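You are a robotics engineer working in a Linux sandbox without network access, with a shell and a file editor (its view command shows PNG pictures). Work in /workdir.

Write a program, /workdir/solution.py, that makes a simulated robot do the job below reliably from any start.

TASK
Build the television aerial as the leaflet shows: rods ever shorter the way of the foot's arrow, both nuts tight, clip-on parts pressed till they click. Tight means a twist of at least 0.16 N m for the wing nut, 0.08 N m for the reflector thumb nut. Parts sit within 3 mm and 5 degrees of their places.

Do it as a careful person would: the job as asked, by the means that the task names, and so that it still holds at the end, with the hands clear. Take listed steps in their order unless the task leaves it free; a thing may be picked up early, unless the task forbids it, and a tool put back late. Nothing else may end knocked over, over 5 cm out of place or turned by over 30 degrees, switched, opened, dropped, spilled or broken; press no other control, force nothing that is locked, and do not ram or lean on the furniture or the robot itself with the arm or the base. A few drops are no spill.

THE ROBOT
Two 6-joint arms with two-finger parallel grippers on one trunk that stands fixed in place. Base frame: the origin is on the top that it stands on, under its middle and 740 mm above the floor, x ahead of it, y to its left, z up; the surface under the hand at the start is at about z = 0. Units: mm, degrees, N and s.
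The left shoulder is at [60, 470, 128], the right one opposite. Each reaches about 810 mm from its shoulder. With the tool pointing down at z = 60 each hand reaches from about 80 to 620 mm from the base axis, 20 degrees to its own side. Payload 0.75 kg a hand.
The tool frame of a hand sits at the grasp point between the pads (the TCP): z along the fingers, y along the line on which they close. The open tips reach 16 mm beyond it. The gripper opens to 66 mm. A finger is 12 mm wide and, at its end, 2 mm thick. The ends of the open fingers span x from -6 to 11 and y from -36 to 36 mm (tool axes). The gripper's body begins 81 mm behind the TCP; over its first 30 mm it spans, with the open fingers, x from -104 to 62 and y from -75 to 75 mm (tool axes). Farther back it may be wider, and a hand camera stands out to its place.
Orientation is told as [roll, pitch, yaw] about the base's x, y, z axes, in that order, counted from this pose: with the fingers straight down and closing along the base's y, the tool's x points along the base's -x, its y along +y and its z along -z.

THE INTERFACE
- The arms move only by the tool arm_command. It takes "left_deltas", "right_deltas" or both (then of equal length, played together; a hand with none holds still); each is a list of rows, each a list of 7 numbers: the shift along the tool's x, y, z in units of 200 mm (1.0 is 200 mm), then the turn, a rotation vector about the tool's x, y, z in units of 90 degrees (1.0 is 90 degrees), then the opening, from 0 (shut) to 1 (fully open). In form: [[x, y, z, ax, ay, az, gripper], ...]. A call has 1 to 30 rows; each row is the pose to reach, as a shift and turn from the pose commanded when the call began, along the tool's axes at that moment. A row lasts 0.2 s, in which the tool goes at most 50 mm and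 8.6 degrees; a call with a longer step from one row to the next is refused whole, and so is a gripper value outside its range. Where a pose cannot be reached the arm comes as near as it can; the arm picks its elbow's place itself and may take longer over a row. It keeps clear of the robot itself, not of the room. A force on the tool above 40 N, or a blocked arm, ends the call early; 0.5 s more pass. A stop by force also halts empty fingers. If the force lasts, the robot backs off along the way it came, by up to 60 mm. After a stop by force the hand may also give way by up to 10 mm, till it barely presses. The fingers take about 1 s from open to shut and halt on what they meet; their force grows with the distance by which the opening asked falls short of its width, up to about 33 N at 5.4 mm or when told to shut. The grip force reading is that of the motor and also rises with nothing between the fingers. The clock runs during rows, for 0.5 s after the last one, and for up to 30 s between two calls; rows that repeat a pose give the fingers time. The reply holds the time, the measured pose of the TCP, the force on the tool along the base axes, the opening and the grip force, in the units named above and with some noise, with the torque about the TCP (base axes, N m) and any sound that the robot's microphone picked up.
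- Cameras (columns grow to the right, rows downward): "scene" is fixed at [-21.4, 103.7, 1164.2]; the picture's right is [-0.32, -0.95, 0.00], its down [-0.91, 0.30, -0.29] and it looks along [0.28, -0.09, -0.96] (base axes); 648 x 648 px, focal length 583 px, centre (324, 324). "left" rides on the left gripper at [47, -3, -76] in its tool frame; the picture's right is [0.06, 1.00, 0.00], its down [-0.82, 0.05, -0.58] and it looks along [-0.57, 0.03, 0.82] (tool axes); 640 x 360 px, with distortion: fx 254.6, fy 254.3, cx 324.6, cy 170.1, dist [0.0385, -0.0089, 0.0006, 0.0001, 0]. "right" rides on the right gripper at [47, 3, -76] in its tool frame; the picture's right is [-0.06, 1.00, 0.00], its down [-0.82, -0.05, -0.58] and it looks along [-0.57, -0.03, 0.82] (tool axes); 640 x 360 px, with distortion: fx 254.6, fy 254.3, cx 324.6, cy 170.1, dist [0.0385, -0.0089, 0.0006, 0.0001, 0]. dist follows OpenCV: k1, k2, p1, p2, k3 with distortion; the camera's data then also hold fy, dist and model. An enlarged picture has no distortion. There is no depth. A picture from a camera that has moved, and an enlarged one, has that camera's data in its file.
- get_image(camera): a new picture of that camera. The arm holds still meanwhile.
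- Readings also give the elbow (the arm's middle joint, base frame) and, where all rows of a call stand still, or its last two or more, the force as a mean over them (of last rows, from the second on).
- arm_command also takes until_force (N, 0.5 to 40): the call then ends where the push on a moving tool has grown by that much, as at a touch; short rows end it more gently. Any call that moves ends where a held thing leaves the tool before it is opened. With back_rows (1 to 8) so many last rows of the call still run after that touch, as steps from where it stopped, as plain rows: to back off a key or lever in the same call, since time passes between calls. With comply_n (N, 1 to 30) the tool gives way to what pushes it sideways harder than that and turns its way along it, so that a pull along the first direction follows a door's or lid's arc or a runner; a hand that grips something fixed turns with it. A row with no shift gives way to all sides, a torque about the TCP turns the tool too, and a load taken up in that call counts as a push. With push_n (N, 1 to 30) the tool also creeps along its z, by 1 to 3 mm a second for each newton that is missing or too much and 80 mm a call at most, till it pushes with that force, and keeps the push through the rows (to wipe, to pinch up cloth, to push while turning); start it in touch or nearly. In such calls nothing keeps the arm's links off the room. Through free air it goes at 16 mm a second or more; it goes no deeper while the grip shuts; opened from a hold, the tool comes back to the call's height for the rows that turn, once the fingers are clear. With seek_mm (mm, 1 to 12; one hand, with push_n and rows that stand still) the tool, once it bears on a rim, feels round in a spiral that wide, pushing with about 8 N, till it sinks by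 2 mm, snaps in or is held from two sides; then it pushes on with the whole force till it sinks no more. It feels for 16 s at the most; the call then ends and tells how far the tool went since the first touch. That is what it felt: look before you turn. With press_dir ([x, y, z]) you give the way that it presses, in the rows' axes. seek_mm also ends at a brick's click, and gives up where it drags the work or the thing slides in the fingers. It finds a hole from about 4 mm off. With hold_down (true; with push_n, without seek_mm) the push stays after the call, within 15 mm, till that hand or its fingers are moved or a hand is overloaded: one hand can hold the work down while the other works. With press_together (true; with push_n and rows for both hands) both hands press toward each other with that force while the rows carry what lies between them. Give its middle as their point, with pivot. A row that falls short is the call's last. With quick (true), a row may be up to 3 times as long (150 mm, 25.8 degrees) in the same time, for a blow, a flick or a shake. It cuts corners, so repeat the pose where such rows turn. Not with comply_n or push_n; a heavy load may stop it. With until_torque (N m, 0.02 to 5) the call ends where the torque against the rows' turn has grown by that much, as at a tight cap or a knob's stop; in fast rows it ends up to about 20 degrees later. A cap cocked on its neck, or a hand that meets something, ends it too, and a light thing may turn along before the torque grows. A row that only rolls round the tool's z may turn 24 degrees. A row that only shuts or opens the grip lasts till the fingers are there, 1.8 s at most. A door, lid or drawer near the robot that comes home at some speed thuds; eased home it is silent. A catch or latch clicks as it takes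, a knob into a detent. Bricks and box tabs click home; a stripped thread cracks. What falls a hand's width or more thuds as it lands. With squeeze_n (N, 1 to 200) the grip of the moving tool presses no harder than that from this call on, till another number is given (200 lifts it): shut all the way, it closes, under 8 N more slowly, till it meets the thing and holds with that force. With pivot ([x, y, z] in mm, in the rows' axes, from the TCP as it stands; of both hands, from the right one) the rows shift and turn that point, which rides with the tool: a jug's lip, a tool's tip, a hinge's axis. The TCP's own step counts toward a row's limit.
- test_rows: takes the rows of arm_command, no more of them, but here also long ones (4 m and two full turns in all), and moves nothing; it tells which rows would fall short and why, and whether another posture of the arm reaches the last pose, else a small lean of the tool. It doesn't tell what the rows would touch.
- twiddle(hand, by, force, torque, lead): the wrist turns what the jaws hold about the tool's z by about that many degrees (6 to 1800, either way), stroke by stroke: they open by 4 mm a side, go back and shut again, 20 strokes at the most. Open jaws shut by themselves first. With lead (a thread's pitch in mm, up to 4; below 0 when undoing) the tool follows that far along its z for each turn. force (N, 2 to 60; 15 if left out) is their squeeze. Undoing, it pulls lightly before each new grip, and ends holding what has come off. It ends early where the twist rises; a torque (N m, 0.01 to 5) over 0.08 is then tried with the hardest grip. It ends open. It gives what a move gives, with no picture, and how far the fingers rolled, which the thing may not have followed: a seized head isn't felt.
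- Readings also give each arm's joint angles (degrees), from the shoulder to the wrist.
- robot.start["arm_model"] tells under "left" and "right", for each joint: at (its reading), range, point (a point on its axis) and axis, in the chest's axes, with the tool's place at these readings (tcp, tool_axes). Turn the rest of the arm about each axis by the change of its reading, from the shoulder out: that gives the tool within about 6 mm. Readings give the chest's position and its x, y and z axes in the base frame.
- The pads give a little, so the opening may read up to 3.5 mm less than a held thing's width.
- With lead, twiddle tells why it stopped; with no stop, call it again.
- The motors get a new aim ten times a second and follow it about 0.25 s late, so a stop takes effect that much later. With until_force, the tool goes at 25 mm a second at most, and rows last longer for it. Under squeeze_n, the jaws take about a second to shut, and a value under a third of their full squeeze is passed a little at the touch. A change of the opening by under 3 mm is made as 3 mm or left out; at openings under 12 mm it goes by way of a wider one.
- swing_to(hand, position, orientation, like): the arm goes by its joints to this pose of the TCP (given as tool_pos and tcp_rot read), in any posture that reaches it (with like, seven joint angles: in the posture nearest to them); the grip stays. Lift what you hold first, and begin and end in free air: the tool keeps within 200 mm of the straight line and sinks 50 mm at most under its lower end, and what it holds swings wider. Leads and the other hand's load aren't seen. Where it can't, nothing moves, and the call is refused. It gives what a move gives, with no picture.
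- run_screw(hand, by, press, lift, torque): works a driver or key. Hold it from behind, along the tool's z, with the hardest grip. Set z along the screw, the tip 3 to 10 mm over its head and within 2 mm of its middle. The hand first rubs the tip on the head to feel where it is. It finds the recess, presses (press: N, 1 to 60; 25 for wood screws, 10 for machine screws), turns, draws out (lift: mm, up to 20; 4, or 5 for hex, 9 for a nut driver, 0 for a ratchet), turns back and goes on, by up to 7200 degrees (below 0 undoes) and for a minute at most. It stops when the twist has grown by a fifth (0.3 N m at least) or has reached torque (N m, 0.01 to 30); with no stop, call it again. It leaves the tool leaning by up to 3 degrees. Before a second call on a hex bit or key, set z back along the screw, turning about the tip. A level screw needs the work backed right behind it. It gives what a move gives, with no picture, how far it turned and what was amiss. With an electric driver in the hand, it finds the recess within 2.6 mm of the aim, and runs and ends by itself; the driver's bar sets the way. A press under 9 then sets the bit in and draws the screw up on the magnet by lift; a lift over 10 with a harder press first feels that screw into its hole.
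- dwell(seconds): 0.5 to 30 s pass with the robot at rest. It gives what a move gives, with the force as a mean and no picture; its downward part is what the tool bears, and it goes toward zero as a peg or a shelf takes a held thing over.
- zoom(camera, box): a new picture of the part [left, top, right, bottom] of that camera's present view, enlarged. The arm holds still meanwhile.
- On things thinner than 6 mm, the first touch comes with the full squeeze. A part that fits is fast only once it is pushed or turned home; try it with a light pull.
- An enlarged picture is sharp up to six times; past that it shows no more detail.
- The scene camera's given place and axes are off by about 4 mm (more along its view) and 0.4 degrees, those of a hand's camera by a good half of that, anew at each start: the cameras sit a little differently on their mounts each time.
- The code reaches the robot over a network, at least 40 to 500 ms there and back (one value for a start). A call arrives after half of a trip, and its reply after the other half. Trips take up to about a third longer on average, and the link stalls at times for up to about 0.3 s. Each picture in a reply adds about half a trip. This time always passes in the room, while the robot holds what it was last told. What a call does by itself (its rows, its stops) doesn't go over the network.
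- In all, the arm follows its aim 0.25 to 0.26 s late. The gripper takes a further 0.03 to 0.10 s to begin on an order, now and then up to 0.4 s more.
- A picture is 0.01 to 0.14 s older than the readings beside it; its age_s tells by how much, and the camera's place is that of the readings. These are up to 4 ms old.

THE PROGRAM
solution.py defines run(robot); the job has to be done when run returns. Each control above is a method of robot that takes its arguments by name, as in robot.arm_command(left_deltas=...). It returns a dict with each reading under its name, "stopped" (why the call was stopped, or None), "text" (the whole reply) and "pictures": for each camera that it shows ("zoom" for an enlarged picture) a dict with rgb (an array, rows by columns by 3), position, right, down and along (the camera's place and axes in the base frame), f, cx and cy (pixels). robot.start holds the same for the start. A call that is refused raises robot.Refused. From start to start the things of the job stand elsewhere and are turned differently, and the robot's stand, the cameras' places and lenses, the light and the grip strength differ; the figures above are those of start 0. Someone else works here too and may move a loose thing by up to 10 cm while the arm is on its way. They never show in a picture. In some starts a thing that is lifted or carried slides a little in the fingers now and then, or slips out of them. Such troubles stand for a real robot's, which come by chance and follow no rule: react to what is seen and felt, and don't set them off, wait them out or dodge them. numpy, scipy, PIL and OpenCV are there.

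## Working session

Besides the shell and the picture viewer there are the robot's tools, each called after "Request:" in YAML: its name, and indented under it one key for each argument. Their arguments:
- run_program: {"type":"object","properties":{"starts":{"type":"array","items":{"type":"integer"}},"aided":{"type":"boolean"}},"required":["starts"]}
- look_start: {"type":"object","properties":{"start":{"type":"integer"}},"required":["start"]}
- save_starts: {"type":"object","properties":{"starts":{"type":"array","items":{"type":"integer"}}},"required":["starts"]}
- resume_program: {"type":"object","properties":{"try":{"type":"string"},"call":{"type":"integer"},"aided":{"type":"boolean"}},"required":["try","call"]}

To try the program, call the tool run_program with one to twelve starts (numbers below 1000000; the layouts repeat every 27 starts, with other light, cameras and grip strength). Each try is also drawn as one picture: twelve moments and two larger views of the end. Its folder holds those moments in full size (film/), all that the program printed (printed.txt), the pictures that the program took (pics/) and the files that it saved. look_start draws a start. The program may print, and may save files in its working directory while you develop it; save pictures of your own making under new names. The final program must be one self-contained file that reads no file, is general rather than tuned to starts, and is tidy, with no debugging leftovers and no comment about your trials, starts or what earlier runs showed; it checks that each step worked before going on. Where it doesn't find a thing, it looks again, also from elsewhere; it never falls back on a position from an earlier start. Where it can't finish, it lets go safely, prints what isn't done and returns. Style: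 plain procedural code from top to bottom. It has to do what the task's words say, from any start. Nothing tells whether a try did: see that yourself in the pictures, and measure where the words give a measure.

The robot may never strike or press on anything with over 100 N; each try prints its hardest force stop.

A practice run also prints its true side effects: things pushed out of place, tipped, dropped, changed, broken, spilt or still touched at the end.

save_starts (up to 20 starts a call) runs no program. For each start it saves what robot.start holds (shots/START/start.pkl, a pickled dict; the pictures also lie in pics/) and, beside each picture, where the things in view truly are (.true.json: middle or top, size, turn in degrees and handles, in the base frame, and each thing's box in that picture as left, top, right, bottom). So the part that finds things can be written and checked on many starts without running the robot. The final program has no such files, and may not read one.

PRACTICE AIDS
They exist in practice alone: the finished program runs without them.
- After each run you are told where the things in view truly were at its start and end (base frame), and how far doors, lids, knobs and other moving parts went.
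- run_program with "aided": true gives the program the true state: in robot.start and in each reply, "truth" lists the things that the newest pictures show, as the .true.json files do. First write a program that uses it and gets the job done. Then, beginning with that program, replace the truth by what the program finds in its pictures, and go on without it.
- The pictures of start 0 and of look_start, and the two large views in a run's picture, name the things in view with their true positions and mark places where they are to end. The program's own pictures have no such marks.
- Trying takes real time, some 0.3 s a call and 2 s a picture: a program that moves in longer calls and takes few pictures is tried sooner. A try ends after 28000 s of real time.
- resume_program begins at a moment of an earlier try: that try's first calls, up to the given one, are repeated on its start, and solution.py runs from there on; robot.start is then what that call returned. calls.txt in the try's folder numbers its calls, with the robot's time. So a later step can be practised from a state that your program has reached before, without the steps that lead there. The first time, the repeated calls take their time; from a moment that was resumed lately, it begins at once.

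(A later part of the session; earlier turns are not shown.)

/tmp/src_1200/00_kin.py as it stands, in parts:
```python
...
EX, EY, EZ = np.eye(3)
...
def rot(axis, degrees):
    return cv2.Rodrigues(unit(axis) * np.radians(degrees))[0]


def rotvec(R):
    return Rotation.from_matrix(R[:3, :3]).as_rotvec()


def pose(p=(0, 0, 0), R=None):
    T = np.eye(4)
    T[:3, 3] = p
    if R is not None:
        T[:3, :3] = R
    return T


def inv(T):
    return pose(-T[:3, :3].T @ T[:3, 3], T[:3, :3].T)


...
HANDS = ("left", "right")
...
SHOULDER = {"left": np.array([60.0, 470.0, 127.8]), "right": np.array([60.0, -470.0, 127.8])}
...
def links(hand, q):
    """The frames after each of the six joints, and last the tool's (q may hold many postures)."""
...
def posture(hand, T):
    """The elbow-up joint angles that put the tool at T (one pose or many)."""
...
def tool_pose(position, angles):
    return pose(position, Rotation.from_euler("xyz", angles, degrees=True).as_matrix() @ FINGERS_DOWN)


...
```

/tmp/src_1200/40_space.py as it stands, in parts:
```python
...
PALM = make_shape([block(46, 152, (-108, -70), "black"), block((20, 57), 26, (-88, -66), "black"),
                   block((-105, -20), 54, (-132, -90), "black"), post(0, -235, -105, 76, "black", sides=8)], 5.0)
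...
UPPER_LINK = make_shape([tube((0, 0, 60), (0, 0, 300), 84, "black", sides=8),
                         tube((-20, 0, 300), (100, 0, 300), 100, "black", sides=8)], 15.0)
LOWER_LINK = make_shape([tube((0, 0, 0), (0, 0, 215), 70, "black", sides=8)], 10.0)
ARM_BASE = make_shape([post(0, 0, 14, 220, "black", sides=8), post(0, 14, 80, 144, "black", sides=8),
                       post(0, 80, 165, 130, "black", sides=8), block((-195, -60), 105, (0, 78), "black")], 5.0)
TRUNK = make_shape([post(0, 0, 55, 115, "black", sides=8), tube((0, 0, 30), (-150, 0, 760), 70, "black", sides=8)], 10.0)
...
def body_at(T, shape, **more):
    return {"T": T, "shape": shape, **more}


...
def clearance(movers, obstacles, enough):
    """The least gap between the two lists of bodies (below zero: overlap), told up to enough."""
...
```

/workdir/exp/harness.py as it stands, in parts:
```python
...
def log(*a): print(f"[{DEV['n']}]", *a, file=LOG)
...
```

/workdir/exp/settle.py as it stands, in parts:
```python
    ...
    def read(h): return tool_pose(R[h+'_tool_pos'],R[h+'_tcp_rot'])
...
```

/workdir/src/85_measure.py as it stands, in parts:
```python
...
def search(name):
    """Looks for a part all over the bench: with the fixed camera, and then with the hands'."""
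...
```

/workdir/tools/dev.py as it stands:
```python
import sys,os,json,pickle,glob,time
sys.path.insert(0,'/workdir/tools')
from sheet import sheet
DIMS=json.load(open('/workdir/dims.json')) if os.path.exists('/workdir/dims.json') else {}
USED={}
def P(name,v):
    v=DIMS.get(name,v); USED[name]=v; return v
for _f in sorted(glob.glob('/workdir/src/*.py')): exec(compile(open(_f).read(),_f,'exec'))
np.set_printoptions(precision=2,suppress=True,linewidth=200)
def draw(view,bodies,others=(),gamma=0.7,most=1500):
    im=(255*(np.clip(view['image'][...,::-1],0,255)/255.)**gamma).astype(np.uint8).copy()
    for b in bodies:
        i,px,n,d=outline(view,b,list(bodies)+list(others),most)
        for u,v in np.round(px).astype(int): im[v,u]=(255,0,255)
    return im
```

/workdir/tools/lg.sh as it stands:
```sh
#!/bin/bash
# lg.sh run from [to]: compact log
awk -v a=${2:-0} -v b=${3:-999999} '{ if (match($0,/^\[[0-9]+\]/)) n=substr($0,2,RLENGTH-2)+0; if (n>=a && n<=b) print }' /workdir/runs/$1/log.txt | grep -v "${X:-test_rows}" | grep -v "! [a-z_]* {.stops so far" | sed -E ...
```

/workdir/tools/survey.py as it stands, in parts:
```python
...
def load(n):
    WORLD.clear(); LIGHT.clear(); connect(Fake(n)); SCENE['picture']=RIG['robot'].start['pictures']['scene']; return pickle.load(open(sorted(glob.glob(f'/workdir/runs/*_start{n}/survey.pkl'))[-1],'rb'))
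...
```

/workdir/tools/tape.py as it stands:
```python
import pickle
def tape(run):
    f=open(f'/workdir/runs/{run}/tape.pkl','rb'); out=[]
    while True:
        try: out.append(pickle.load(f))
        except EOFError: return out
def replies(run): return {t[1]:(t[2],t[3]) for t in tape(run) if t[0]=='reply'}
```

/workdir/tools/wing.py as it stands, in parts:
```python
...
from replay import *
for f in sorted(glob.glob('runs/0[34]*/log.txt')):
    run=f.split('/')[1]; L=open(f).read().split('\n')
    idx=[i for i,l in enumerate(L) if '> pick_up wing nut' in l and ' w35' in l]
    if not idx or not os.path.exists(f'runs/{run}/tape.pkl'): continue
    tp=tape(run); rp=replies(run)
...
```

```bash
cd /workdir; W=230 X=zzz tools/lg.sh 044_start30 338 375; echo; W=230 tools/lg.sh 044_start42 1270 1400
```

```text
[339] observe Q0.81 right d[ 1.06 -0.51 -0.41]/0.4 wing nut:0.81x608 moved [0.14 0.72 0.45]/1.0
[339] recognise wing nut {'score': 1.14, 'support': 0.89, 'colour': 0.76, 'shown': 1.0} off [0.9 1. ]
[339] observe Q0.81 right d[-0.16 0.01 -0.04]/0.0 wing nut:0.81x608 moved [-0.09 -0.02 -0. ]/0.1
[339] < inspect True
[339] > plan wing nut True
[340] ! test_rows {'right hand would fall short': 'row 6, 7, 8, 9, 10, 11, 12 (row 6: the arm would meet the
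[341] < plan leg(right w35.5/48 at [ 503. -298. 15.] lean 39 up 0.0 out 40 q17 -> right w35.5/48 at [200. 0. 8.] lean 50 up 1.0 out 40 q15 last False)
[341] > pick_up wing nut right w35.5/48 at [ 503. -298. 15.] lean 39 up 0.0 out 40 q17
[347] observe Q0.89 right d[-0.87 0.91 -1.64]/0.2 wing nut:0.89x548 moved [ 0.89 -0.82 0.16]/0.8
[348] settle 1 calls, miss [ 1.09 0.35 -1.54] 0.4 bias [-0. 0.02 0.04 -0.04 -0.08 -0.05] F [ 4.2 4.1 -0.7]
[349] settle 1 calls, miss [-0.52 -0.33 -0.85] 0.3 bias [-0. 0.02 0.04 -0.04 -0.08 -0.05] F [ 4.4 3.4 -0.8]
[353] observe Q0.83 right d[-0.16 -0.35 -0.54]/0.1 wing nut:0.83x452 
[353] grip [ 0.77 -0.19 0.91] [ 0.65 -0.33 0.82] width 34.6
[353] > put_down right right w35.5/48 at [200. 0. 8.] lean 50 up 1.0 out 40 q15
[359] > let_go right 47.5
[361] ! arm_command {'right hand out of reach, approached as far as the arm can': "row 6 (row 6: the arm would meet the robot's body; short by 3.0 mm and 0.0 degrees)"}
[361] > inspect wing nut
[363] ! arm_command {'right hand out of reach, approached as far as the arm can': "row 1 (row 1: the arm would meet the robot's body; short by 13.0 mm and 1.0 degrees)"}
[364] ! arm_command {'right hand out of reach, approached as far as the arm can': "row 1 (row 1: the arm would meet the robot's body; short by 15.0 mm and 2.0 degrees)"}
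[364] < inspect TROUBLE the right arm has not arrived
[364] < do_step TROUBLE the right arm has not arrived
[364] FAILED wing nut the right arm has not arrived
[364] checkpoint fail1
[364] > do_step wing nut 1
[364] > take_stock

[1272] observe Q0.97 right d[-0.37 0.95 -0.26]/0.0 blue:0.97x1225 moved [-0.5 1.51 -0.03]/0.3
[1274] settle 1 calls, miss [-0.58 0.67 -0.47] 0.3 bias [ 0.01 -0.08 0.11 -0. -0.07 0.01] F [ 2.4 0.5 -1.3]
[1275] settle 1 calls, miss [ 0.22 -0. -0.82] 0.3 bias [ 0.01 -0.08 0.11 -0. -0.07 0.01] F [-1.5 -0.4 -0.6]
[1279] observe Q0.96 right d[ 0.02 -0.02 -0.56]/0.2 blue:0.96x641 
[1279] grip [-0.53 -0.07 1.01] [-0.28 0.2 0.2 ] width 12.7
[1283] > lower_into_place right 180 4.0
[1287] observe Q0.83 left d[-0.27 2.99 -1.42]/0.7 right d[ 0.13 0.42 -0.04]/0.4 foot:0.84x716 boom:0.82x1375 mast:0.83x438 orange:0.94x713 yellow:0.87x1075 green:0.75x1504 blue:0.86x1527 clamp:0.92x132 
[1287] grip [-0.41 -0.03 0.98] [-0.45 0.36 0.02] width 12.7
[1288] settle 1 calls, miss [0.02 0.14 0.3 ] 0.1 bias [ 0.04 -0.06 0.08 -0. -0.05 -0.01] F [-1.3 -2.4 -2.6]
[1289] offset blue [-1.02 -0.08 3.89] [0.11 0.18 0. ]
[1293] observe Q0.72 left d[ 0.2 -0.03 0.4 ]/0.2 right d[-0.04 -0.02 -0.11]/0.1 foot:0.85x647 boom:0.86x1143 mast:0.85x263 orange:0.91x445 yellow:0.86x1046 green:0.81x1394 blue:0.80x1529 clamp:0.81x36 
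[1293] grip [-0.47 -0. 1.1 ] [-0.07 0.08 -0.03] width 12.7
[1293] offset blue [-1.24 -0.22 3.74] [-0.11 0.61 0.01]
[1293] > press right blue
[1294] press F [-0.5 -0.9 11.1] z [ 363.3 -138. 140.6] w 12.7
[1295] press F [-2.4 -3.6 13.3] z [ 363.3 -138. 140.5] w 12.7
[1296] press F [ 0. -0.4 19.5] z [ 363.3 -138. 140.5] w 12.7
[1297] press F [-2.9 -4.1 20. ] z [ 363.3 -137.9 140.4] w 12.7
[1298] press F [-4.3 -4.1 24.9] z [ 363.3 -138. 140.3] w 12.7
[1299] press F [ 0. -1.2 32.7] z [ 363.4 -138.1 140.2] w 12.7
[1300] press F [-3.1 -4.1 0. ] z [ 363.3 -137.9 140.4] w 12.7
[1300] > let_go right 26
[1306] observe Q0.80 47/80 left d[-0.22 0.27 -0.62]/0.3 right d[0.36 0.14 0.23]/0.2 foot:0.73x720 boom:0.85x1044 mast:0.84x329 orange:0.94x735 yellow:0.85x1105 green:0.80x1545 blue:0.81x1864 clamp:0.84x182 wing nut:0.83x66 moved [
[1306] observe Q0.80 left d[-0.01 0.12 0.05]/0.0 right d[-0.1 0.01 0. ]/0.0 foot:0.73x716 boom:0.85x1044 mast:0.84x329 orange:0.94x735 yellow:0.85x1104 green:0.81x1554 blue:0.81x1864 clamp:0.84x182 wing nut:0.81x66 moved [-0.06 0.
[1306] SEAT blue False [ 2. -0.19 1.99] [-0.01 13.1 0.39] 0.81
[1306] > take_stock
[1319] AERIAL moved [1.8 0.7] 0.37
[1333] observe Q0.53 53/53/53/53 left d[-1.6 0.71 1.22]/0.3 right d[ 0.49 -1.31 0.42]/0.1 foot:0.65x823 dipole:0.80x223 reflector:0.97x500 lid:0.95x314 boom:0.73x450 mast:0.85x350 red:0.79x500 orange:0.86x614 yellow:0.84x931 green
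[1333] observe Q0.53 53/53/53/53 left d[ 0.14 -0.02 0.05]/0.0 right d[0.28 0.14 0.03]/0.0 foot:0.65x823 dipole:0.80x223 reflector:0.97x500 lid:0.94x314 boom:0.72x449 mast:0.83x350 red:0.79x500 orange:0.85x614 yellow:0.83x931 green
[1333] SEAT blue True [ 2.18 -0.17 2.11] [-0.16 12.22 -0.09] 0.94
[1333] < do_step TROUBLE the blue does not sit in its place
[1333] FAILED blue the blue does not sit in its place
[1333] checkpoint fail1
[1333] > do_step blue 1
[1333] > take_stock
[1343] AERIAL moved [1.6 0.8] 0.34
[1343] > plan blue True
[1343] < plan leg(right w14/26 at [ 364. -139. 136.] lean 12 up 1.0 out 40 q52 -> right w14/26 at [ 364. -136. 134.] lean 0 up 1.0 out 1 q40 last True)
[1343] > pick_up blue right w14/26 at [ 364. -139. 136.] lean 12 up 1.0 out 40 q52
[1348] observe Q0.99 right d[0.22 0.8 0.97]/0.3 blue:0.99x1311 moved [-0.59 1.56 0.42]/0.4
[1350] settle 1 calls, miss [-0.65 -0.79 0.42] 0.3 bias [ 0.07 0.03 0.04 -0.02 -0. 0.05] F [1.3 1.5 0.8]
[1351] settle 1 calls, miss [ 0.9 -0.65 -0.84] 0.3 bias [ 0.07 0.03 0.04 -0.02 -0. 0.05] F [-2.5 -3.1 -1.8]
[1355] observe Q0.90 right d[-0.24 0.52 -0.61]/0.3 blue:0.90x640 
[1355] grip [-0.92 -0.02 0.82] [0.27 0.3 0.14] width 12.7
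[1360] > lower_into_place right 0 4.0
[1364] observe Q0.83 left d[-0.17 0.54 0.75]/0.2 right d[ 0.44 -0.12 0.23]/0.5 foot:0.89x518 boom:0.81x1529 mast:0.71x250 orange:0.94x577 yellow:0.94x873 green:0.87x1315 blue:0.87x1513 clamp:0.85x55 
[1364] grip [-0.91 -0.05 1.03] [0.13 0.17 0.01] width 12.7
[1365] settle 1 calls, miss [ 0.81 -0.8 0.25] 0.2 bias [ 0.03 -0.03 0.11 -0.02 -0.05 0.04] F [-0.2 -0.4 -1. ]
[1366] offset blue [0.58 0.51 4.43] [-0.05 -0.17 0.02]
[1366] offset blue [0.58 0.51 4.43] [-0.05 -0.17 0.02]
[1367] offset blue [-0.45 0.08 0.34] [0.16 0.12 0.01]
[1371] observe Q0.85 left d[ 0.36 0.12 -0.62]/0.1 right d[ 0.17 0.38 -0.09]/0.1 foot:0.86x483 boom:0.81x941 mast:0.71x108 orange:0.95x312 yellow:0.94x799 green:0.86x1211 blue:0.89x1477 
[1371] grip [-0.99 -0.03 1.19] [-0.03 0.51 -0.07] width 12.7
[1371] offset blue [-0.64 0.12 0.66] [-0.13 0.01 -0.04]
[1371] > press right blue
[1372] press F [ 2.2 2.3 12.9] z [ 363.6 -135.4 138.8] w 12.7
[1373] press F [-3. -2.3 15.6] z [ 363.7 -135.5 138.7] w 12.7
[1374] press F [-1.1 1. 19.2] z [ 363.8 -135.6 138.6] w 12.7
[1375] ! arm_command {'heard': 'snap'}
[1375] press F [-0.2 0.5 25.1] z [ 363.8 -135.4 137.7] w 12.7
[1376] press F [-0.5 -1.3 3.5] z [ 363.8 -135.3 137.8] w 12.7
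[1376] > let_go right 26
[1382] observe Q0.86 left d[-0.13 -0.43 -0.32]/0.1 right d[-0.02 0.03 0.06]/0.1 foot:0.77x546 boom:0.83x1093 mast:0.86x154 orange:0.95x587 yellow:0.95x879 green:0.89x1390 blue:0.91x1701 clamp:0.88x122 wing nut:0.88x63 moved [ 0.01
[1382] observe Q0.86 left d[-0.01 0.03 -0.02]/0.0 right d[-0.01 0.03 -0.01]/0.0 foot:0.78x547 boom:0.83x1093 mast:0.87x154 orange:0.95x587 yellow:0.95x879 green:0.89x1390 blue:0.91x1701 clamp:0.88x122 wing nut:0.88x63 moved [-0.02
[1382] SEAT blue False [-0.18 0.01 -0.39] [ 0.12 -0.31 0.05] 0.91
[1382] checkpoint blue
[1382] > do_step white 0
[1382] > inspect white
[1388] observe Q0.94 right d[ 0.06 0.28 -0.87]/0.1 white:0.94x1500 moved [-0. 0.19 -0.39]/0.7
[1388] recognise white {'score': 1.21, 'support': 0.92, 'colour': 0.85, 'shown': 1.0} off [0.6 4. ]
[1388] observe Q0.94 right d[ 0.02 -0.09 0.27]/0.0 white:0.94x1500 moved [ 0.12 -0.49 0.16]/3.1
[1388] < inspect True
[1388] > plan white True
[1388] < plan leg(right w14/26 at [ 388. -263. 20.] lean 0 up 1.0 out 40 q49 -> right w14/26 at [ 364. -174. 133.] lean 0 up 1.0 out 1 q39 last True)
[1388] > pick_up white right w14/26 at [ 388. -263. 20.] lean 0 up 1.0 out 40 q49
[1393] observe Q0.94 right d[ 0.43 -0.11 -0.23]/0.3 white:0.94x1180 moved [0.45 0.01 0.05]/0.4
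[1395] settle 1 calls, miss [ 0.44 -0.28 -0.2 ] 0.2 bias [ 0.02 -0.06 0.13 -0.01 -0.06 0.04] F [-0.1 -0.3 -1.4]
[1396] settle 1 calls, miss [ 0.64 0.16 -0.78] 0.1 bias [ 0.02 -0.06 0.13 -0.01 -0.06 0.04] F [-2.3 -0.3 -0.5]
[1400] observe Q0.93 right d[-0.31 0.15 0.08]/0.1 white:0.93x619 
[1400] grip [-1.16 -0.05 0.92] [ 0.08 -0.12 -0.12] width 12.7
```

```bash
cd /workdir; W=230 X=zzz tools/lg.sh 044_start30 364 392; python - <<'E'
import sys; sys.path.insert(0,'tools')
from replay import *
r=replies('044_start30')
for n in range(358,372):
    if r[n][1] and 'right_tool_pos' in r[n][1]: print(n,r[n][0],r[n][1]['right_tool_pos'],r[n][1]['right_tcp_rot'],r[n][1]['right_joint angles'], r[n][1].get('right hand out of reach, approached as far as the arm can'))
E
grep -l "out of reach" runs/04[234]*/log.txt; grep -c "out of reach" runs/04[234]*/log.txt | grep -v ":0"
```

```text
[364] ! arm_command {'right hand out of reach, approached as far as the arm can': "row 1 (row 1: the arm would meet the robot's body; short by 15.0 mm and 2.0 degrees)"}
[364] < inspect TROUBLE the right arm has not arrived
[364] < do_step TROUBLE the right arm has not arrived
[364] FAILED wing nut the right arm has not arrived
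[364] checkpoint fail1
[364] > do_step wing nut 1
[364] > take_stock
[376] AERIAL moved [1.8 0.8] 0.33
[376] > inspect wing nut
[381] observe Q0.91 left d[-1.24 -0.07 -1.05]/0.2 wing nut:0.91x530 moved [-2.25 3.41 0.02]/0.8
[381] recognise wing nut {'score': 1.13, 'support': 0.98, 'colour': 0.73, 'shown': 1.0} off [4.1 0.9]
[381] observe Q0.91 left d[-0.03 0.25 -0.01]/0.0 wing nut:0.91x530 moved [-0.01 0.34 -0.02]/0.3
[381] < inspect True
[382] > plan wing nut True
[383] < plan leg(left w13.8/26 at [198. 4. 8.] lean 0 up 1.0 out 40 q36 -> left w13.8/26 at [367. 25. 136.] lean 1 up 1.0 out 1 q20 last True)
[383] > pick_up wing nut left w13.8/26 at [198. 4. 8.] lean 0 up 1.0 out 40 q36
[388] observe Q0.96 left d[-0.68 0.91 -0.09]/0.6 wing nut:0.96x532 moved [-0.6 0.59 0.05]/0.6
[390] settle 1 calls, miss [ 0.48 0.06 -0.75] 0.2 bias [ 0.03 0.07 0.08 0.01 -0.06 0.07] F [-1. -0.1 -0.9]
[392] settle 2 calls, miss [-0.55 0.54 0.04] 0.1 bias [ 0.03 0.07 0.08 0.01 -0.06 0.07] F [-0.1 -1.9 -3.1]
358 arm_command [184.5, 19.7, 71.5] [4.3, -50.8, -31.6] [91.5, 50.1, 0.0, 54.9, -44.4, 100.7, 122.9] None
359 arm_command [185.0, 19.4, 32.9] [4.2, -51.1, -31.2] [91.5, 53.0, 0.0, 57.0, -44.2, 97.0, 126.1] None
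360 arm_command [184.8, 19.5, 32.7] [4.1, -50.9, -31.2] [91.5, 53.0, 0.0, 57.0, -44.1, 96.9, 126.1] None
361 arm_command [169.5, 27.7, 45.0] [3.9, -50.8, -31.0] [93.0, 54.3, 0.0, 51.9, -43.6, 100.7, 124.4] row 6 (row 6: the arm would meet the robot's body; short by 3.0 mm and 0.0 degrees)
362 swing_to [169.3, 27.7, 44.9] [3.8, -50.7, -31.0] [93.0, 54.3, 0.0, 51.9, -43.6, 100.7, 124.4] None
363 arm_command [165.7, 30.1, 52.3] [4.2, -50.6, -31.4] [93.4, 54.3, 0.0, 50.3, -43.6, 101.9, 123.8] row 1 (row 1: the arm would meet the robot's body; short by 13.0 mm and 1.0 degrees)
364 arm_command [165.7, 30.1, 52.5] [4.2, -50.6, -31.4] [93.4, 54.3, 0.0, 50.3, -43.6, 102.0, 123.8] row 1 (row 1: the arm would meet the robot's body; short by 15.0 mm and 2.0 degrees)
365 swing_to [165.6, 30.0, 52.5] [4.2, -50.6, -31.5] [93.4, 54.3, 0.0, 50.2, -43.6, 102.0, 123.8] None
366 arm_command [232.7, -473.4, 402.2] [-2.4, -8.0, -13.4] [4.4, -28.7, 0.0, 81.8, -5.5, 119.9, 14.9] None
367 arm_command [214.4, -491.8, 244.7] [0.1, -4.7, -8.0] [-8.3, -41.8, 0.0, 121.7, 0.2, 95.4, -0.3] None
runs/042_start17/log.txt
runs/043_start16/log.txt
runs/044_start30/log.txt
runs/042_start17/log.txt:1
runs/043_start16/log.txt:1
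runs/044_start30/log.txt:3
```

```bash
cd /workdir; python - <<'E'
import glob,re,numpy as np,collections
out=collections.defaultdict(list)
for f in sorted(glob.glob('runs/04[234]*/log.txt')):
    L=open(f).read().split('\n'); last=None
    for i,l in enumerate(L):
        m=re.search(r'offset (\w+( nut)?) \[(.*?)\]',l)
        if m: last=(m[1],[float(x) for x in m[3].split()])
        m=re.search(r'> press (left|right) (\w+)',l)
        if m and last and last[0]==m[2]:
            blk=[]
            for k in L[i+1:i+14]:
                if '> ' in k: break
                blk.append(k)
            out['rod' if m[2] in 'red orange yellow green blue white' else m[2]].append((last[1][2],any('snap' in k for k in blk),f.split('/')[1],last[1][:2])); last=None
for k,v in out.items():
    z=np.array([a[0] for a in v if a[1]]); print(k,len(v),'snapped z pct',np.percentile(z,[0,10,50,90,97,100]).round(1)); print('   not:',[(a[0],a[2],a[3]) for a in v if not a[1]])
E
```

```text
mast 35 snapped z pct [0.5 0.7 1.  2.6 2.8 3.3]
   not: [(1.19, '042_start10', [-0.06, 0.03]), (1.39, '043_start40', [-0.13, 0.29]), (2.04, '044_start32', [0.12, 0.29]), (1.61, '044_start42', [-0.34, 0.03]), (1.73, '044_start58', [1.25, 0.07])]
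dipole 29 snapped z pct [0.9 1.  1.3 3.7 3.8 3.9]
   not: []
lid 29 snapped z pct [0.6 1.  1.4 2.  3.2 3.7]
   not: []
cap 29 snapped z pct [1.3 1.6 2.  3.6 3.8 3.8]
   not: []
rod 174 snapped z pct [0.1 0.5 0.8 2.9 3.7 3.9]
   not: [(2.89, '043_start7', [1.32, -0.35]), (3.74, '044_start42', [-1.24, -0.22])]
```

```bash
cd /workdir; cat > /tmp/g.py <<'E'
import sys,re; sys.path.insert(0,'tools')
from replay import *
for f in sorted(glob.glob('runs/0[34]*/log.txt')):
    run=f.split('/')[1]
    if 'out of reach' not in open(f).read() or not os.path.exists(f'runs/{run}/tape.pkl'): continue
    r=replies(run)
    for n,(name,d) in r.items():
        for h in HANDS:
            k=d and d.get(h+' hand out of reach, approached as far as the arm can')
            if k:
                q=posture(h,tool_pose(d[h+'_tool_pos'],d[h+'_tcp_rot'])); fr=links(h,q)
                bodies={'up':body_at(fr[1],UPPER_LINK),'low':body_at(fr[2],LOWER_LINK),'palm':body_at(fr[-1],PALM)}
                print(run,n,h,q.round(),{a:(round(clearance([b],[body_at(np.eye(4),TRUNK)],200)),round(clearance([b],[body_at(pose(SHOULDER[h]*[1,1,0]),ARM_BASE)],200))) for a,b in bodies.items()},k[k.find('('):][:90])
E
python /tmp/g.py
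```

```text
042_start17 568 right [ 37. -24. 142.  -5.  80. -32.] {'up': (200, 1), 'low': (200, 132), 'palm': (200, 33)} (row 10: the arm would meet the robot's body; short by 7.0 mm and 6.0 degrees)
043_start16 446 left [ 55.  40.  42.   1.  98. -29.] {'up': (200, -10), 'low': (200, 166), 'palm': (200, 200)} (row 1: the arm is stretched; short by 0.0 mm and 3.0 degrees)
044_start30 361 right [ 93.  54.  52. -44. 101. 124.] {'up': (85, -14), 'low': (-1, 162), 'palm': (15, 200)} (row 6: the arm would meet the robot's body; short by 3.0 mm and 0.0 degrees)
044_start30 363 right [ 93.  54.  50. -44. 102. 124.] {'up': (84, -14), 'low': (-2, 166), 'palm': (16, 200)} (row 1: the arm would meet the robot's body; short by 13.0 mm and 1.0 degrees)
044_start30 364 right [ 93.  54.  50. -44. 102. 124.] {'up': (84, -14), 'low': (-2, 166), 'palm': (16, 200)} (row 1: the arm would meet the robot's body; short by 15.0 mm and 2.0 degrees)
```

```bash
cd /workdir; cat runs/044_start43/printed.txt | head; cat src/85_measure.py
```

```text
[650] wing nut: the wing nut is not tight
The aerial is built.
calls 1595 cpu 271


# ---------------------------------------------------------------- measuring from close by

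def shows(view, body):
    local = apply(inv(view["camera"]["T"]), middle(body))
    off = np.abs(project(view, local) - view["size"] / 2) - view["size"] / 2
    return local[2] < body["shape"]["radius"] or off.max() * local[2] < 1.3 * body["shape"]["radius"] * view["f"]


def unknowns(cameras, bodies, loose):
    """The poses that a fit to these cameras' views may change, and what is known of them beforehand."""
    held, nodes, ties = [arm["held"] for arm in ARM.values()], [], []
    for hand, camera in cameras.items():
        arm = ARM[hand]
        nodes.append(camera)
        ties.append(tie(None, camera, 1.5, 0.4, modelled_pose(hand, arm["q"], arm["model"]) @ arm["mount"]))
        if arm["held"]:
            pads = {"T": camera["T"] @ inv(arm["mount"]) @ pose(PAD)}
            nodes += [pads, WORLD[arm["held"]]]
            ties += [tie(camera, pads, (2, 0.5, 2), (2, 6, 2)), tie(pads, nodes[-1], 0.01, 0.01)]
    for name, body in WORLD.items():
        if name == loose:
            ties.append(tie(WORLD[STEPS[name][0]], body, 3, (4, 4, 15), body["seat"]) if name in FITTED else resting_tie(name))
        elif name == "foot":
            ties.append(tie(None, body, (1.0, 1.0, 0.02), (0.02, 0.02, 0.5)))
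        elif name in FITTED:
            ties.append(tie(WORLD[STEPS[name][0]], body, 0.3, 1.0 if name == "mast" else 0.6, body["seat"]))
        elif name not in held and any(body is b for b in bodies):
            ties.append(tie(None, body, 0.8, min(2, 50 / body["shape"]["radius"])))
        else:
            continue
        nodes.append(body)
    return nodes, ties


def supports(matches, cameras, subjects):
    """How well each camera's views bear out each list of bodies that they show."""
    groups = [[m for m in matches if m["view"]["camera"] is camera and any(m["body"] is body for body in bodies)]
              for camera in cameras for bodies in subjects]
    return [support(group) for group in groups if sum(len(m["weight"]) for m in group) > 50] or [0.0]


def observe(views, loose=None, search=0.0):
    """Corrects the hands' poses and grips by the views, and the pose of one loose part; with both hands' views, the aerial's too.

    The last view of each hand is a wide one. Gives the weakest support of these things."""
    cameras = {view["camera"]["hand"]: view["camera"] for view in views}
    wide = list({view["camera"]["hand"]: view for view in views}.values())
    bodies = [body for body in WORLD.values() if any(shows(view, body) for view in views)]
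    subjects = [[WORLD[name]] for name in (loose, *(ARM[hand]["held"] for hand in cameras)) if name]
    subjects += [[WORLD[name] for name in FITTED if name != loose]] * (len(cameras) == 2)
    nodes, ties = unknowns(cameras, bodies, loose)
    starts, results = [dict(node) for node in nodes], []
    for stages in ([(views, search)], [(wide, 4), (views, 1.5)], [(views, 0 if search else 3)], [(wide, 12), (views, 3)]):
        for node, start in zip(nodes, starts):
            node["T"] = start["T"]
        for some, reach in stages:
            _, matches = fit(some, bodies, nodes, ties, WORLD.values(), reach, rounds=(12, 7, 4, 3), most=500)
        shares = supports(matches, cameras.values(), subjects)
        results.append((np.mean(shares) + 0.5 * support(matches), min(shares), [dict(node) for node in nodes]))
        if min(shares) > 0.7:
            break
    _, weakest, ends = max(results, key=lambda result: result[0])
    for node, start, end in zip(nodes, starts, ends):
        node.update(end)
        if "shape" in node and not any(node is body for group in subjects for body in group):
            node["T"] = start["T"]
    if loose and len(cameras) == 1:
        body = WORLD[loose]
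        body["T"] = max(body["T"], laid_down(body["T"], body["shape"], views[0]["camera"]["T"][:3, 3], 25), key=lambda T: T[2, 3])
    for hand, camera in cameras.items():
        arm = ARM[hand]
        tool = camera["T"] @ inv(arm["mount"])
        arm["trim"] = tool @ inv(modelled_pose(hand, arm["q"], arm["model"]))
        if arm["held"]:
            arm["grip"] = inv(tool) @ WORLD[arm["held"]]["T"]
        update_pose(hand)
        if weakest < 0.5 and not arm["held"]:
            POOR_EYES.append(camera["T"][:3, 3])
    return weakest


def resting_tie(name):
    """A part that lies nearly flat on one level lies quite flat there."""
    body = WORLD[name]
    T, upward = body["T"], np.argmax(np.abs(body["T"][2, :3]))
    axis, points = T[:3, upward] * np.sign(T[2, upward]), apply(T, body["shape"]["probes"])
    ground = support_height(points[points[:, 2] < points[:, 2].min() + 9])
    if name == "mast" or axis[2] < np.cos(np.radians(8 if body["shape"]["radius"] < 60 else 2)) or np.ptp(ground) > 1:
        return rest_tie(body)
    flat = pose(middle(body), rot(np.cross(axis, EZ), np.degrees(np.arccos(min(axis[2], 1))))) @ pose(-middle(body)) @ T
    rise = ground[0] - lowest(body_at(flat, body["shape"]))
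    up = np.arange(3) == upward
    return tie(None, body, np.where(up, 0.4, 6), np.where(up, 10, 0.5), shifted(flat, rise * EZ)) if abs(rise) < 3 else rest_tie(body)


def part_views(camera, body):
    """Enlarged views that cover the part, and last a wide one."""
    shape = body["shape"]
    length = shape["high"] - shape["low"]
    count = int(length.max() / 110) + 1
    steps = (np.arange(count) - (count - 1) / 2)[:, None] * np.eye(3)[np.argmax(length)] * length.max() / count
    size = np.linalg.norm(length) + 25 if count == 1 else 130
    aims = [aim for aim in apply(body["T"], shape["centre"] + steps) if unit(apply(inv(camera["T"]), aim))[2] > 0.62]
    return [hand_view(camera, aim, size) for aim in aims] + [hand_view(camera, middle(body), max(260, 2.3 * shape["radius"]))]


def like_before(name, T, before):
    """Of the poses in which the part looks as at T, the nearest to the one before; a round one has its x axis level."""
    turn = 180 if name == "wing nut" else STEPS[name][2] if name in STEPS else 360
    if name in ROUND:
        x = np.cross(T[:3, 2], EZ) if abs(T[2, 2]) < 0.9 else before[:3, 0]
        T = frame(T[:3, 3], np.cross(T[:3, 2], x), T[:3, 2])
    return min((T @ pose(R=rot(EZ, angle)) for angle in range(0, 360, max(turn, 180))), key=lambda twin: gap(twin, before)[1])


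def face(name):
    """Brings a free hand's camera to where it sees a loose part well. Gives that hand, or None."""
    body = WORLD[name]
    aim, far = middle(body), 170 + 0.45 * body["shape"]["radius"]
    points = apply(body["T"], body["shape"]["probes"][::1 + len(body["shape"]["probes"]) // 50])
    for distances, elevations, margin in (((far, far + 50), (65, 50), 30), ((far - 35, far + 20, far + 110), (85, 68, 50, 35), 14)):
        for hand in sorted(HANDS, key=lambda hand: np.linalg.norm(aim - SHOULDER[hand])):
            if go_and_look(hand, aim, distances, elevations, points, margin):
                return hand
    return None


def inspect(name):
    """Looks from close by at where a loose part is thought to lie. Tells whether it may be there."""
    body, known, hand = WORLD[name], standing(name), face(name)
    if hand is None:
        return True
    aim, before, views = middle(body), body["T"], part_views(hand_camera(hand), body)
    whole, small = views[0] if len(views) == 2 else views[-1], body["shape"]["radius"] < 50
    observe(views, name, search=4)
    if name == "boom":
        body["T"] = best_twin(views[:-1], body, known)
        observe(views, name)
    if name != "boom" or body["support"] < 0.6:
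        first, found = dict(body), recognise([whole], name, [(whole, apply(before, LOOKS[name][1]))], known, also=[before, body["T"]])
        body["T"] = found["T"]
        observe(views, name)
        if first["support"] > body["support"] + (0.12 if small else -0.03):
            body.update(first)
        if body["support"] < (0.8 if found["colour"] < 0.25 < found["shown"] else 0.64 if small else 0.5):
            del WORLD[name]
            look_for([dict(views[-1], area=(aim - 170, aim + 170))], [name])
            return False
    body["T"] = like_before(name, body["T"], before)
    return True


def search(name):
    """Looks for a part all over the bench: with the fixed camera, and then with the hands'."""
    for hand in HANDS:
        rest(hand)
    look_for([dict(scene_view(), area=(BENCH.min(0), BENCH.max(0)))], [name])
    aims = [np.array([x, y, 10.0]) for x in (60, 230, 400) for y in range(-680, 600, 170)]
    while aims and name not in WORLD:
        aim = aims.pop(0)
        hand = "left" if aim[1] > 0 else "right"
        if go_and_look(hand, aim, (250, 320), (75, 55)):
            look_for([dict(hand_view(hand_camera(hand), aim, 260), area=(aim - 200, aim + 200))], [name])


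def follow_aerial(view):
    """Finds what has been built again, as one rigid thing that may have been pushed along the bench."""
    parts, foot, results = [WORLD[name] for name in FITTED], WORLD["foot"], []
    before = foot["T"]
    for yaw, search in ((0, 0), (0, 30), (-5, 30), (5, 30), (-10, 30), (10, 30)):
        foot["T"] = before @ pose(R=rot(EZ, yaw))
        for name in FITTED[1:]:
            WORLD[name]["T"] = WORLD[STEPS[name][0]]["T"] @ WORLD[name]["seat"]
        ties = [tie(None, foot, (30, 30, 0.02), (0.02, 0.02, 8))] + [tie(foot, part, 0.05, 0.05) for part in parts[1:]]
        fit([view], parts, parts if search else [], ties, WORLD.values(), search, rounds=(9, 6, 3) if search else (3,))
        share = sum(part["matched"] * part["seen"] for part in parts) / (1 + sum(part["seen"] for part in parts))
        results.append((share - 0.1 * bool(search), [part["T"] for part in parts]))
    for part, T in zip(parts, max(results, key=lambda result: result[0])[1]):
        part["T"] = T


def take_stock():
    """Checks with the fixed camera that all things lie as they are thought to, and looks for those that do not."""
    for hand in HANDS:
        rest(hand)
    view, doubtful = dict(scene_view(), area=(BENCH.min(0), BENCH.max(0))), {}
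    follow_aerial(view)
    for name in [name for name in STEPS if name in WORLD and "seat" not in WORLD[name]]:
        body = judge([view], name, WORLD[name]["T"], standing(name))
        if body["shown"] > 0.6 and body["edges"] + 0.5 * body["colour"] < 0.75:
            doubtful[name] = WORLD.pop(name)
    look_for([view], missing())
    WORLD.update({**doubtful, **WORLD})


def locate(name):
    """Makes sure of how a loose part lies now, unless it has just been measured on the aerial."""
    if "seat" in WORLD.get(name, ()):
        return
    for _ in range(8):
        if name not in WORLD:
            search(name)
        if name not in WORLD:
            break
        place = middle(WORLD[name])
        if inspect(name):
            return
        REJECTED.append((name, place))
    REJECTED.clear()
    if not found_on_aerial(name):
        raise Trouble(f"the {name} is not to be found")


def station(hand, aim, subjects, coming=()):
    """Takes the free hand to where its camera sees the subjects round the aim well, and from aside of the other one."""
    obstacles = [*WORLD.values(), *fixtures(), *arm_bodies(OTHER[hand]), *coming]
    screens = [*WORLD.values(), *arm_bodies(OTHER[hand])]
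    other = unit((ARM[OTHER[hand]]["T"] @ ARM[OTHER[hand]]["mount"])[:3, 3] * [1, 1, 0] - aim * [1, 1, 0])
    groups = [apply(body["T"], body["shape"]["probes"]) for body in subjects]
    groups = [points[np.argsort(np.linalg.norm(points - aim, axis=1))[:90:2]] for points in groups]
    worth, ranked = {}, []
    for order, T in enumerate(viewpoints(hand, aim, (180, 230, 290), (15, 28, 42))):
        eye = (T @ ARM[hand]["mount"])[:3, 3]
        key = tuple(np.round(eye))
        if key not in worth:
            seen = min(in_sight(eye, points, screens).mean() for points in groups)
            aside = 1 - (unit((eye - aim) * [1, 1, 0]) @ other) ** 2
            busy = hidden(np.array([aim + 3 * (aim - eye)]), aim, WORLD["leaflet"], 0)[0]
            worth[key] = ((0.05 + seen) * (0.4 + aside) * (1.4 - unit(eye - aim)[2]) / (100 + np.linalg.norm(eye - aim))
                          * 0.6 ** busy * 0.4 ** letdowns(eye))
        ranked.append((worth[key] / (1 + order / 1000), T))
    ranked.sort(key=lambda entry: -entry[0])
    travel_to_any(hand, (T for _, T in ranked if hand_fits(hand, T, FULL_WIDTH, obstacles, 25, 25)))


def close_views(aim):
    return [hand_view(camera, aim, size) for camera in map(hand_camera, HANDS) for size in (60, 210)]
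```

```bash
cd /workdir; cat > /tmp/y.py <<'E'
import sys,re; sys.path.insert(0,'tools')
from replay import *
for f in sorted(glob.glob('runs/04[34]*/ck_end.pkl')):
    d=pickle.load(open(f,'rb')); w=d['world']
    if 'white' not in d['fitted']: continue
    def rel(a,b):
        T=inv(w[a]['T'])@w[b]['T']; r=np.degrees(rotvec(T@pose(R=rot(EZ,180*(T[0,0]<0))))); return f"{T[:3,3].round(1)} {r.round(1)}"
    print(f.split('/')[1],'foot yaw %.1f'%np.degrees(np.arctan2(w['foot']['T'][1,0],w['foot']['T'][0,0])),'| mast',rel('foot','mast'),'| boom',rel('foot','boom'))
E
python /tmp/y.py
```

```text
043_start1 foot yaw -89.3 | mast [ 0.1 -0.1 13.7] [-0.2 -0.3 -0.3] | boom [ -0.9   0.4 124.5] [-0.  -0.1 -0.3]
043_start14 foot yaw 90.0 | mast [ 0.  -0.4 13.6] [-0.2 -0.1 -0.3] | boom [ -0.1   0.3 124.7] [-0.1 -0.1  0.6]
043_start18 foot yaw -90.3 | mast [ 0.   0.1 13.8] [ 0.1 -0.1  0. ] | boom [ -0.   -0.1 124.7] [-0.1 -0.1 -0.2]
043_start19 foot yaw -89.7 | mast [ 0.1 -0.6 14.2] [ 0.  -0.1 -0.7] | boom [ -0.5   0.1 125.4] [-0.2 -0.2 -0.5]
043_start2 foot yaw -89.7 | mast [-0.3  0.1 13.3] [ 0.4 -0.7  0.6] | boom [ -2.   -0.3 124.1] [-0.2 -0.5  1. ]
043_start40 foot yaw -90.0 | mast [ 0.2  0.  14.6] [-0.  -0.2 -1.1] | boom [ -0.7   0.4 125. ] [-0.2 -0.2 -0.4]
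043_start7 foot yaw -90.2 | mast [ 0.1 -0.3 13.8] [-0.1 -0.2  0.9] | boom [  0.4   0.2 125.3] [-0.2 -0.1  0.5]
044_start30 foot yaw -90.4 | mast [ 0.1  0.  13.6] [ 0.1  0.  -0.3] | boom [  0.3   0.3 124.6] [-0.2 -0.1  0.2]
044_start32 foot yaw -90.4 | mast [ 0.1  0.2 14.7] [ 0.3 -0.2 -0.4] | boom [ -0.8  -0.2 125.6] [-0.1  0.1 -0.3]
044_start36 foot yaw -89.7 | mast [-0.2 -0.  13.7] [0.5 0.  0.5] | boom [ -0.2  -0.8 124.6] [0.4 0.3 0.7]
044_start38 foot yaw -90.1 | mast [ 0.1 -0.  13.4] [ 0.2  0.1 -0.3] | boom [  0.3  -0.6 124.9] [ 0.2 -0.  -0.2]
044_start42 foot yaw -89.7 | mast [ 0.2 -0.1 14.3] [-0.1  0.3 -1. ] | boom [  0.2   0.1 124.5] [-0.1  0.1 -1.3]
044_start43 foot yaw -90.1 | mast [ 0.2  0.3 13.8] [-0.   0.3 -0.2] | boom [  0.2   0.1 125.5] [-0.1 -0.1 -1.1]
044_start54 foot yaw -89.6 | mast [ 0.1  0.1 13.5] [-0.1 -0.2 -0. ] | boom [ -0.7   0.  124.3] [ 0.  -0.  -0.1]
044_start58 foot yaw -90.1 | mast [-0.2  0.1 14.9] [-0.  -0.5 -0.5] | boom [ -1.7   0.3 125.6] [-0.2 -0.2 -0.5]
044_start60 foot yaw -89.9 | mast [ 0.  -0.  13.5] [ 0.6 -0.2  0.1] | boom [  0.1  -0.6 124.6] [ 0.  -0.  -0.2]
044_start67 foot yaw -89.7 | mast [ 0.1  0.3 13.8] [ 0.3 -0.6 -0.4] | boom [ -1.   -0.6 124.8] [ 0.4 -0.  -0.5]
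044_start71 foot yaw -90.6 | mast [-0.1 -0.3 14.1] [0.5 0.2 0.7] | boom [  0.6  -0.7 125.3] [-0.1 -0.2  0.9]
```

```bash
cd /workdir; cat tools/ed.py; grep -n "hand_fits" src/*.py | cut -c1-150; cat src/70_find.py | sed -n 1,120p
```

```text
import os
def _p(f): return f if os.path.exists(f) else f'/workdir/src/{f}.py'
def sub(f,a,b,n=1):
    f=_p(f); s=open(f).read(); assert a in s,(f,a); open(f,'w').write(s.replace(a,b) if n==0 else s.replace(a,b,n))
def cut(f,a,b,new):
    f=_p(f); s=open(f).read(); i=s.index(a); j=s.index(b,i) if b else len(s); open(f,'w').write(s[:i]+new+s[j:])
src/40_space.py:85:def hand_fits(hand, T, width, obstacles, margin, bulk=None):
src/50_arm.py:227:    return (hand_fits(hand, mine[2]["T"], ARM[hand]["width"], obstacles, room, room)
src/60_look.py:108:                                if T[2, 3] > 15 + 4 * margin and hand_fits(hand, T, FULL_WIDTH, obstacles, margin)
src/80_plan.py:103:    if hand_fits(hand, tool, hold["width"], obstacles, 0.6, 5):
src/80_plan.py:106:            if (all(hand_fits(hand, drawn_back(tool, share), width, obstacles, 0.6 + 4 * share, 5) for share in (0, 0.2, 0.4, 0.7, 
src/80_plan.py:122:                and all(hand_fits(hand, shifted(tool, share * shift), hold["width"], obstacles, 3 * share, 5) for share in (0.3, 0.
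src/85_measure.py:235:    travel_to_any(hand, (T for _, T in ranked if hand_fits(hand, T, FULL_WIDTH, obstacles, 25, 25)))
src/88_handle.py:23:    wide = FULL_WIDTH if hand_fits(hand, above, FULL_WIDTH, standing() + fixtures(), 8) else opening
src/88_handle.py:64:    end = next((T for T in ends if hand_fits(hand, T, opening, standing() + fixtures(), 4)), drawn_back(arm["T"]))
src/88_handle.py:143:        if hand_fits(hand, T, arm["width"], obstacles, 7, 9) and clearance(load, obstacles, 7) >= 7:
src/89_fasten.py:74:        if all(hand_fits(hand, place @ T, opening, obstacles, 1.0, 3) for T in strokes[i, [0, 6, 3, 1, 5, 2, 4]]):


# ---------------------------------------------------------------- finding things whose place is not known
# A colour is a range of log(red / green), log(blue / green) and log brightness, in the light that makes the mat MAT.

MAT = np.array([-0.33, -0.14, 0.0], np.float32)
COLOURS = {"metal": ((-0.15, 0.05), (-0.12, 0.05), (-0.25, 2)), "grey": ((-0.08, 0.02), (-0.04, 0.04), (-0.15, 0.9)),
           "white": ((-0.08, 0.05), (-0.1, 0.03), (0.2, 2)), "black": ((-0.12, 0.05), (-0.06, 0.06), (-3, -0.35)),
           "dark": ((-0.1, 0.05), (-0.05, 0.08), (-3, -0.1)), "red": ((0.6, 2), (-0.25, 0.05), (-0.8, 0.4)),
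           "orange": ((0.33, 0.8), (-1.1, -0.43), (-0.5, 0.5)), "yellow": ((-0.03, 0.2), (-2, -0.68), (-0.35, 0.7)),
           "green": ((-1.1, -0.5), (-0.8, -0.35), (-0.7, 0.3)), "blue": ((-0.7, -0.25), (0.38, 0.9), (-0.7, 0.3)),
           "brass": ((-0.15, 0.3), (-1.1, -0.56), (-0.9, 0.8)), "board": ((-0.5, -0.28), (-0.55, -0.3), (-0.8, -0.17)),
           "mat": ((-0.4, -0.26), (-0.18, -0.1), (-0.35, 0.3)), "wood": ((0.05, 0.25), (-0.42, -0.22), (-0.5, 0.4)),
           "mixed": ((-0.5, 0.7), (-1, 0.1), (-2, 0.3))}
LABELS = {colour: i + 1 for i, colour in enumerate(COLOURS)}
LIGHT = {}   # camera -> how it shows the mat

UPRIGHT, UPTURNED, ON_SIDE, ON_END = np.eye(3), rot(EX, 180), rot(EX, 90), rot(EY, 90)
# For each part, in the order of the search: the colour and the point to look for, and the ways in which it may lie,
# each with the turn about the vertical after which it looks the same again.
LOOKS = {"foot": ("black", (0, 0, 30), [(rot(EZ, yaw), 90) for yaw in (0, 90, 180, 270)]),
         "dipole": ("black", (0, 0, 12), [(UPRIGHT, 180), (UPTURNED, 180), (ON_END, 360)]),
         "reflector": ("black", (-15, 0, 0), [(UPRIGHT, 360), (ON_END.T, 360), (rot(EY, 115), 360)]),
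         "lid": ("grey", (0, 0, 0), [(UPRIGHT, 180), (UPTURNED, 180)]),
         "boom": ("metal", (0, 0, -7.5), [(UPRIGHT, 180)]),
         "mast": ("metal", (0, 0, 50), [(ON_SIDE, 360), (UPRIGHT, 180), (rot(EY, 77), 360)]),
         **{colour: (colour, (0, 0, 2), [(UPRIGHT, 180), (ON_END, 360), (rot(EY, 120), 360), (UPTURNED, 180)]) for colour in RODS},
         "balun": ("board", (0, 0, 2), [(UPRIGHT, 180), (rot(EX, 120), 360), (rot(EY, 116), 360)]),
         "clamp": ("metal", (0, 0, 0), [(UPRIGHT, 180), (UPTURNED, 180), (ON_SIDE, 360), (ON_END, 360)]),
         "wing nut": ("metal", (0, 0, 7), [(ON_SIDE, 360), (UPRIGHT, 180), (UPTURNED, 180), (rot(EX, 124), 360)]),
         "thumb nut": ("brass", (0, 0, 8), [(UPRIGHT, 1), (UPTURNED, 1), (ON_SIDE, 360)]),
         "cap": ("red", (0, 0, 8), [(UPRIGHT, 1), (UPTURNED, 1), (ON_SIDE, 360)])}
PLATES = ("mat", "dark", "wood")   # colours of faces on which things may lie


def tints(image):
    red, green, blue = np.moveaxis(np.log(image + 12), -1, 0)
    return np.stack([red - green, blue - green, np.log(image.mean(-1) + 12)], -1)


def likeness(tint, colour):
    low, high = np.array(COLOURS[colour], np.float32).T
    beyond = np.maximum(np.maximum(low - tint, tint - high), 0) / np.array([0.07, 0.07, 0.18], np.float32)
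    return 1 / (1 + np.sum(beyond * beyond, -1)) ** 1.5


def in_front(corners):
    """The corners of what is left of a convex solid when all that is not well in front of the camera is cut off."""
    front, behind = corners[corners[:, 2] >= 20, None], corners[corners[:, 2] < 20]
    cuts = front + (behind - front) * (front[..., 2:] - 20) / (front - behind)[..., 2:]
    return np.vstack([front[:, 0], cuts.reshape(-1, 3)])


def paint(view, bodies, skip=()):
    """A picture of the bodies in which each pixel holds the label of its colour."""
    canvas, back = np.zeros(view["size"][::-1], np.uint8), inv(view["camera"]["T"])
    for body in bodies:
        for solid in sorted(body["shape"]["solids"], key=lambda s: -s["size"]):
            corners = in_front(apply(back @ body["T"], solid["corners"]))
            if len(corners) and solid["colour"] not in skip:
                hull = cv2.convexHull(np.int32(16 * np.clip(project(view, corners), -3e4, 3e4)))
                cv2.fillConvexPoly(canvas, hull, LABELS[solid["colour"]], shift=4)
    return canvas


def light_of(view):
    """How the view shows the mat; where too little of it is in sight, as that camera last did."""
    name, tint = view["camera"].get("hand", "scene"), tints(view["image"][::5, ::5])
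    if "board" in WORLD:
        mat = paint(view, [*WORLD.values(), *blind(view)])[::5, ::5] == LABELS["mat"]
        if mat.sum() > 400:
            LIGHT[name] = np.median(tint[mat], 0)
    green = tint[..., 0] + tint[..., 1]
    return LIGHT.get(name, np.median(tint[green <= np.percentile(green, 20)], 0))


def free_pixels(level, known):
    return level["clear"] & (cv2.dilate(paint(level, known, PLATES), np.ones((3, 3))) == 0)


def level_view(view, low, high, scale, known=()):
    """The view as from the same eye looking straight down, of the bench from low to high at scale pixels a mm."""
    eye, down = view["camera"]["T"][:3, 3], UPTURNED
    out = {"camera": {"T": pose(eye, down)}, "f": scale * (eye[2] - 12), "faint": view["faint"], "scale": scale,
           "centre": scale * np.array([eye[0] - low[0], high[1] - eye[1]]),
           "size": np.int32(scale * np.subtract(high, low)[:2])}
    lenses = [np.array([[v["f"], 0, v["centre"][0]], [0, v["f"], v["centre"][1]], [0, 0, 1]]) for v in (view, out)]
    warp, size = lenses[1] @ down.T @ view["camera"]["T"][:3, :3] @ np.linalg.inv(lenses[0]), out["size"].tolist()
    if "light" not in view:
        view["light"] = light_of(view)
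        view["clear"] = cv2.erode(np.uint8((paint(view, blind(view)) == 0) & view["image"].any(2)), np.ones((9, 9)))
    out["image"] = cv2.warpPerspective(view["image"], warp, size, borderMode=cv2.BORDER_REPLICATE)
    out["clear"] = cv2.warpPerspective(view["clear"], warp, size) > 0
    out["free"] = free_pixels(out, known)
    out["tint"] = tints(out["image"]) - view["light"] + MAT
    coarse = cv2.resize(np.uint8(np.clip(128 + 80 * out["tint"], 0, 255)), None, fx=0.33 / scale, fy=0.33 / scale)
    ground = (np.float32(cv2.resize(cv2.medianBlur(coarse, 27), size)) - 128) / 80
    out["odd"] = np.minimum(np.linalg.norm((out["tint"] - ground) * np.float32([5, 5, 3]), axis=2), 1)
    return out


def support_height(points):
    """The height of the bench, a board or the foot's plate under each of the points."""
    height = np.zeros(len(points))
    for name in ("board", "tray", "foot"):
        if name in WORLD:
            plate = WORLD[name]["shape"]["solids"][0]["corners"].max(0)
            inside = np.all(np.abs(apply(inv(WORLD[name]["T"]), points)[:, :2]) < plate[:2], 1)
            height[inside] = WORLD[name]["T"][2, 3] + plate[2]
    return height


def laid_down(T, shape, eye, reach=np.inf):
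    """The pose moved along the line of sight till the shape, or so much of it round its middle, rests on what is under it."""
    points = apply(T, shape["probes"][np.linalg.norm(shape["probes"] - shape["centre"], axis=1) < reach])
    ray = eye - apply(T, shape["centre"])
    ground = support_height(points)
    rise = np.max(ground - points[:, 2]) if np.mean(ground > ground.min()) > 0.25 else ground.min() - points[:, 2].min()
    return shifted(T, ray / ray[2] * rise)
```

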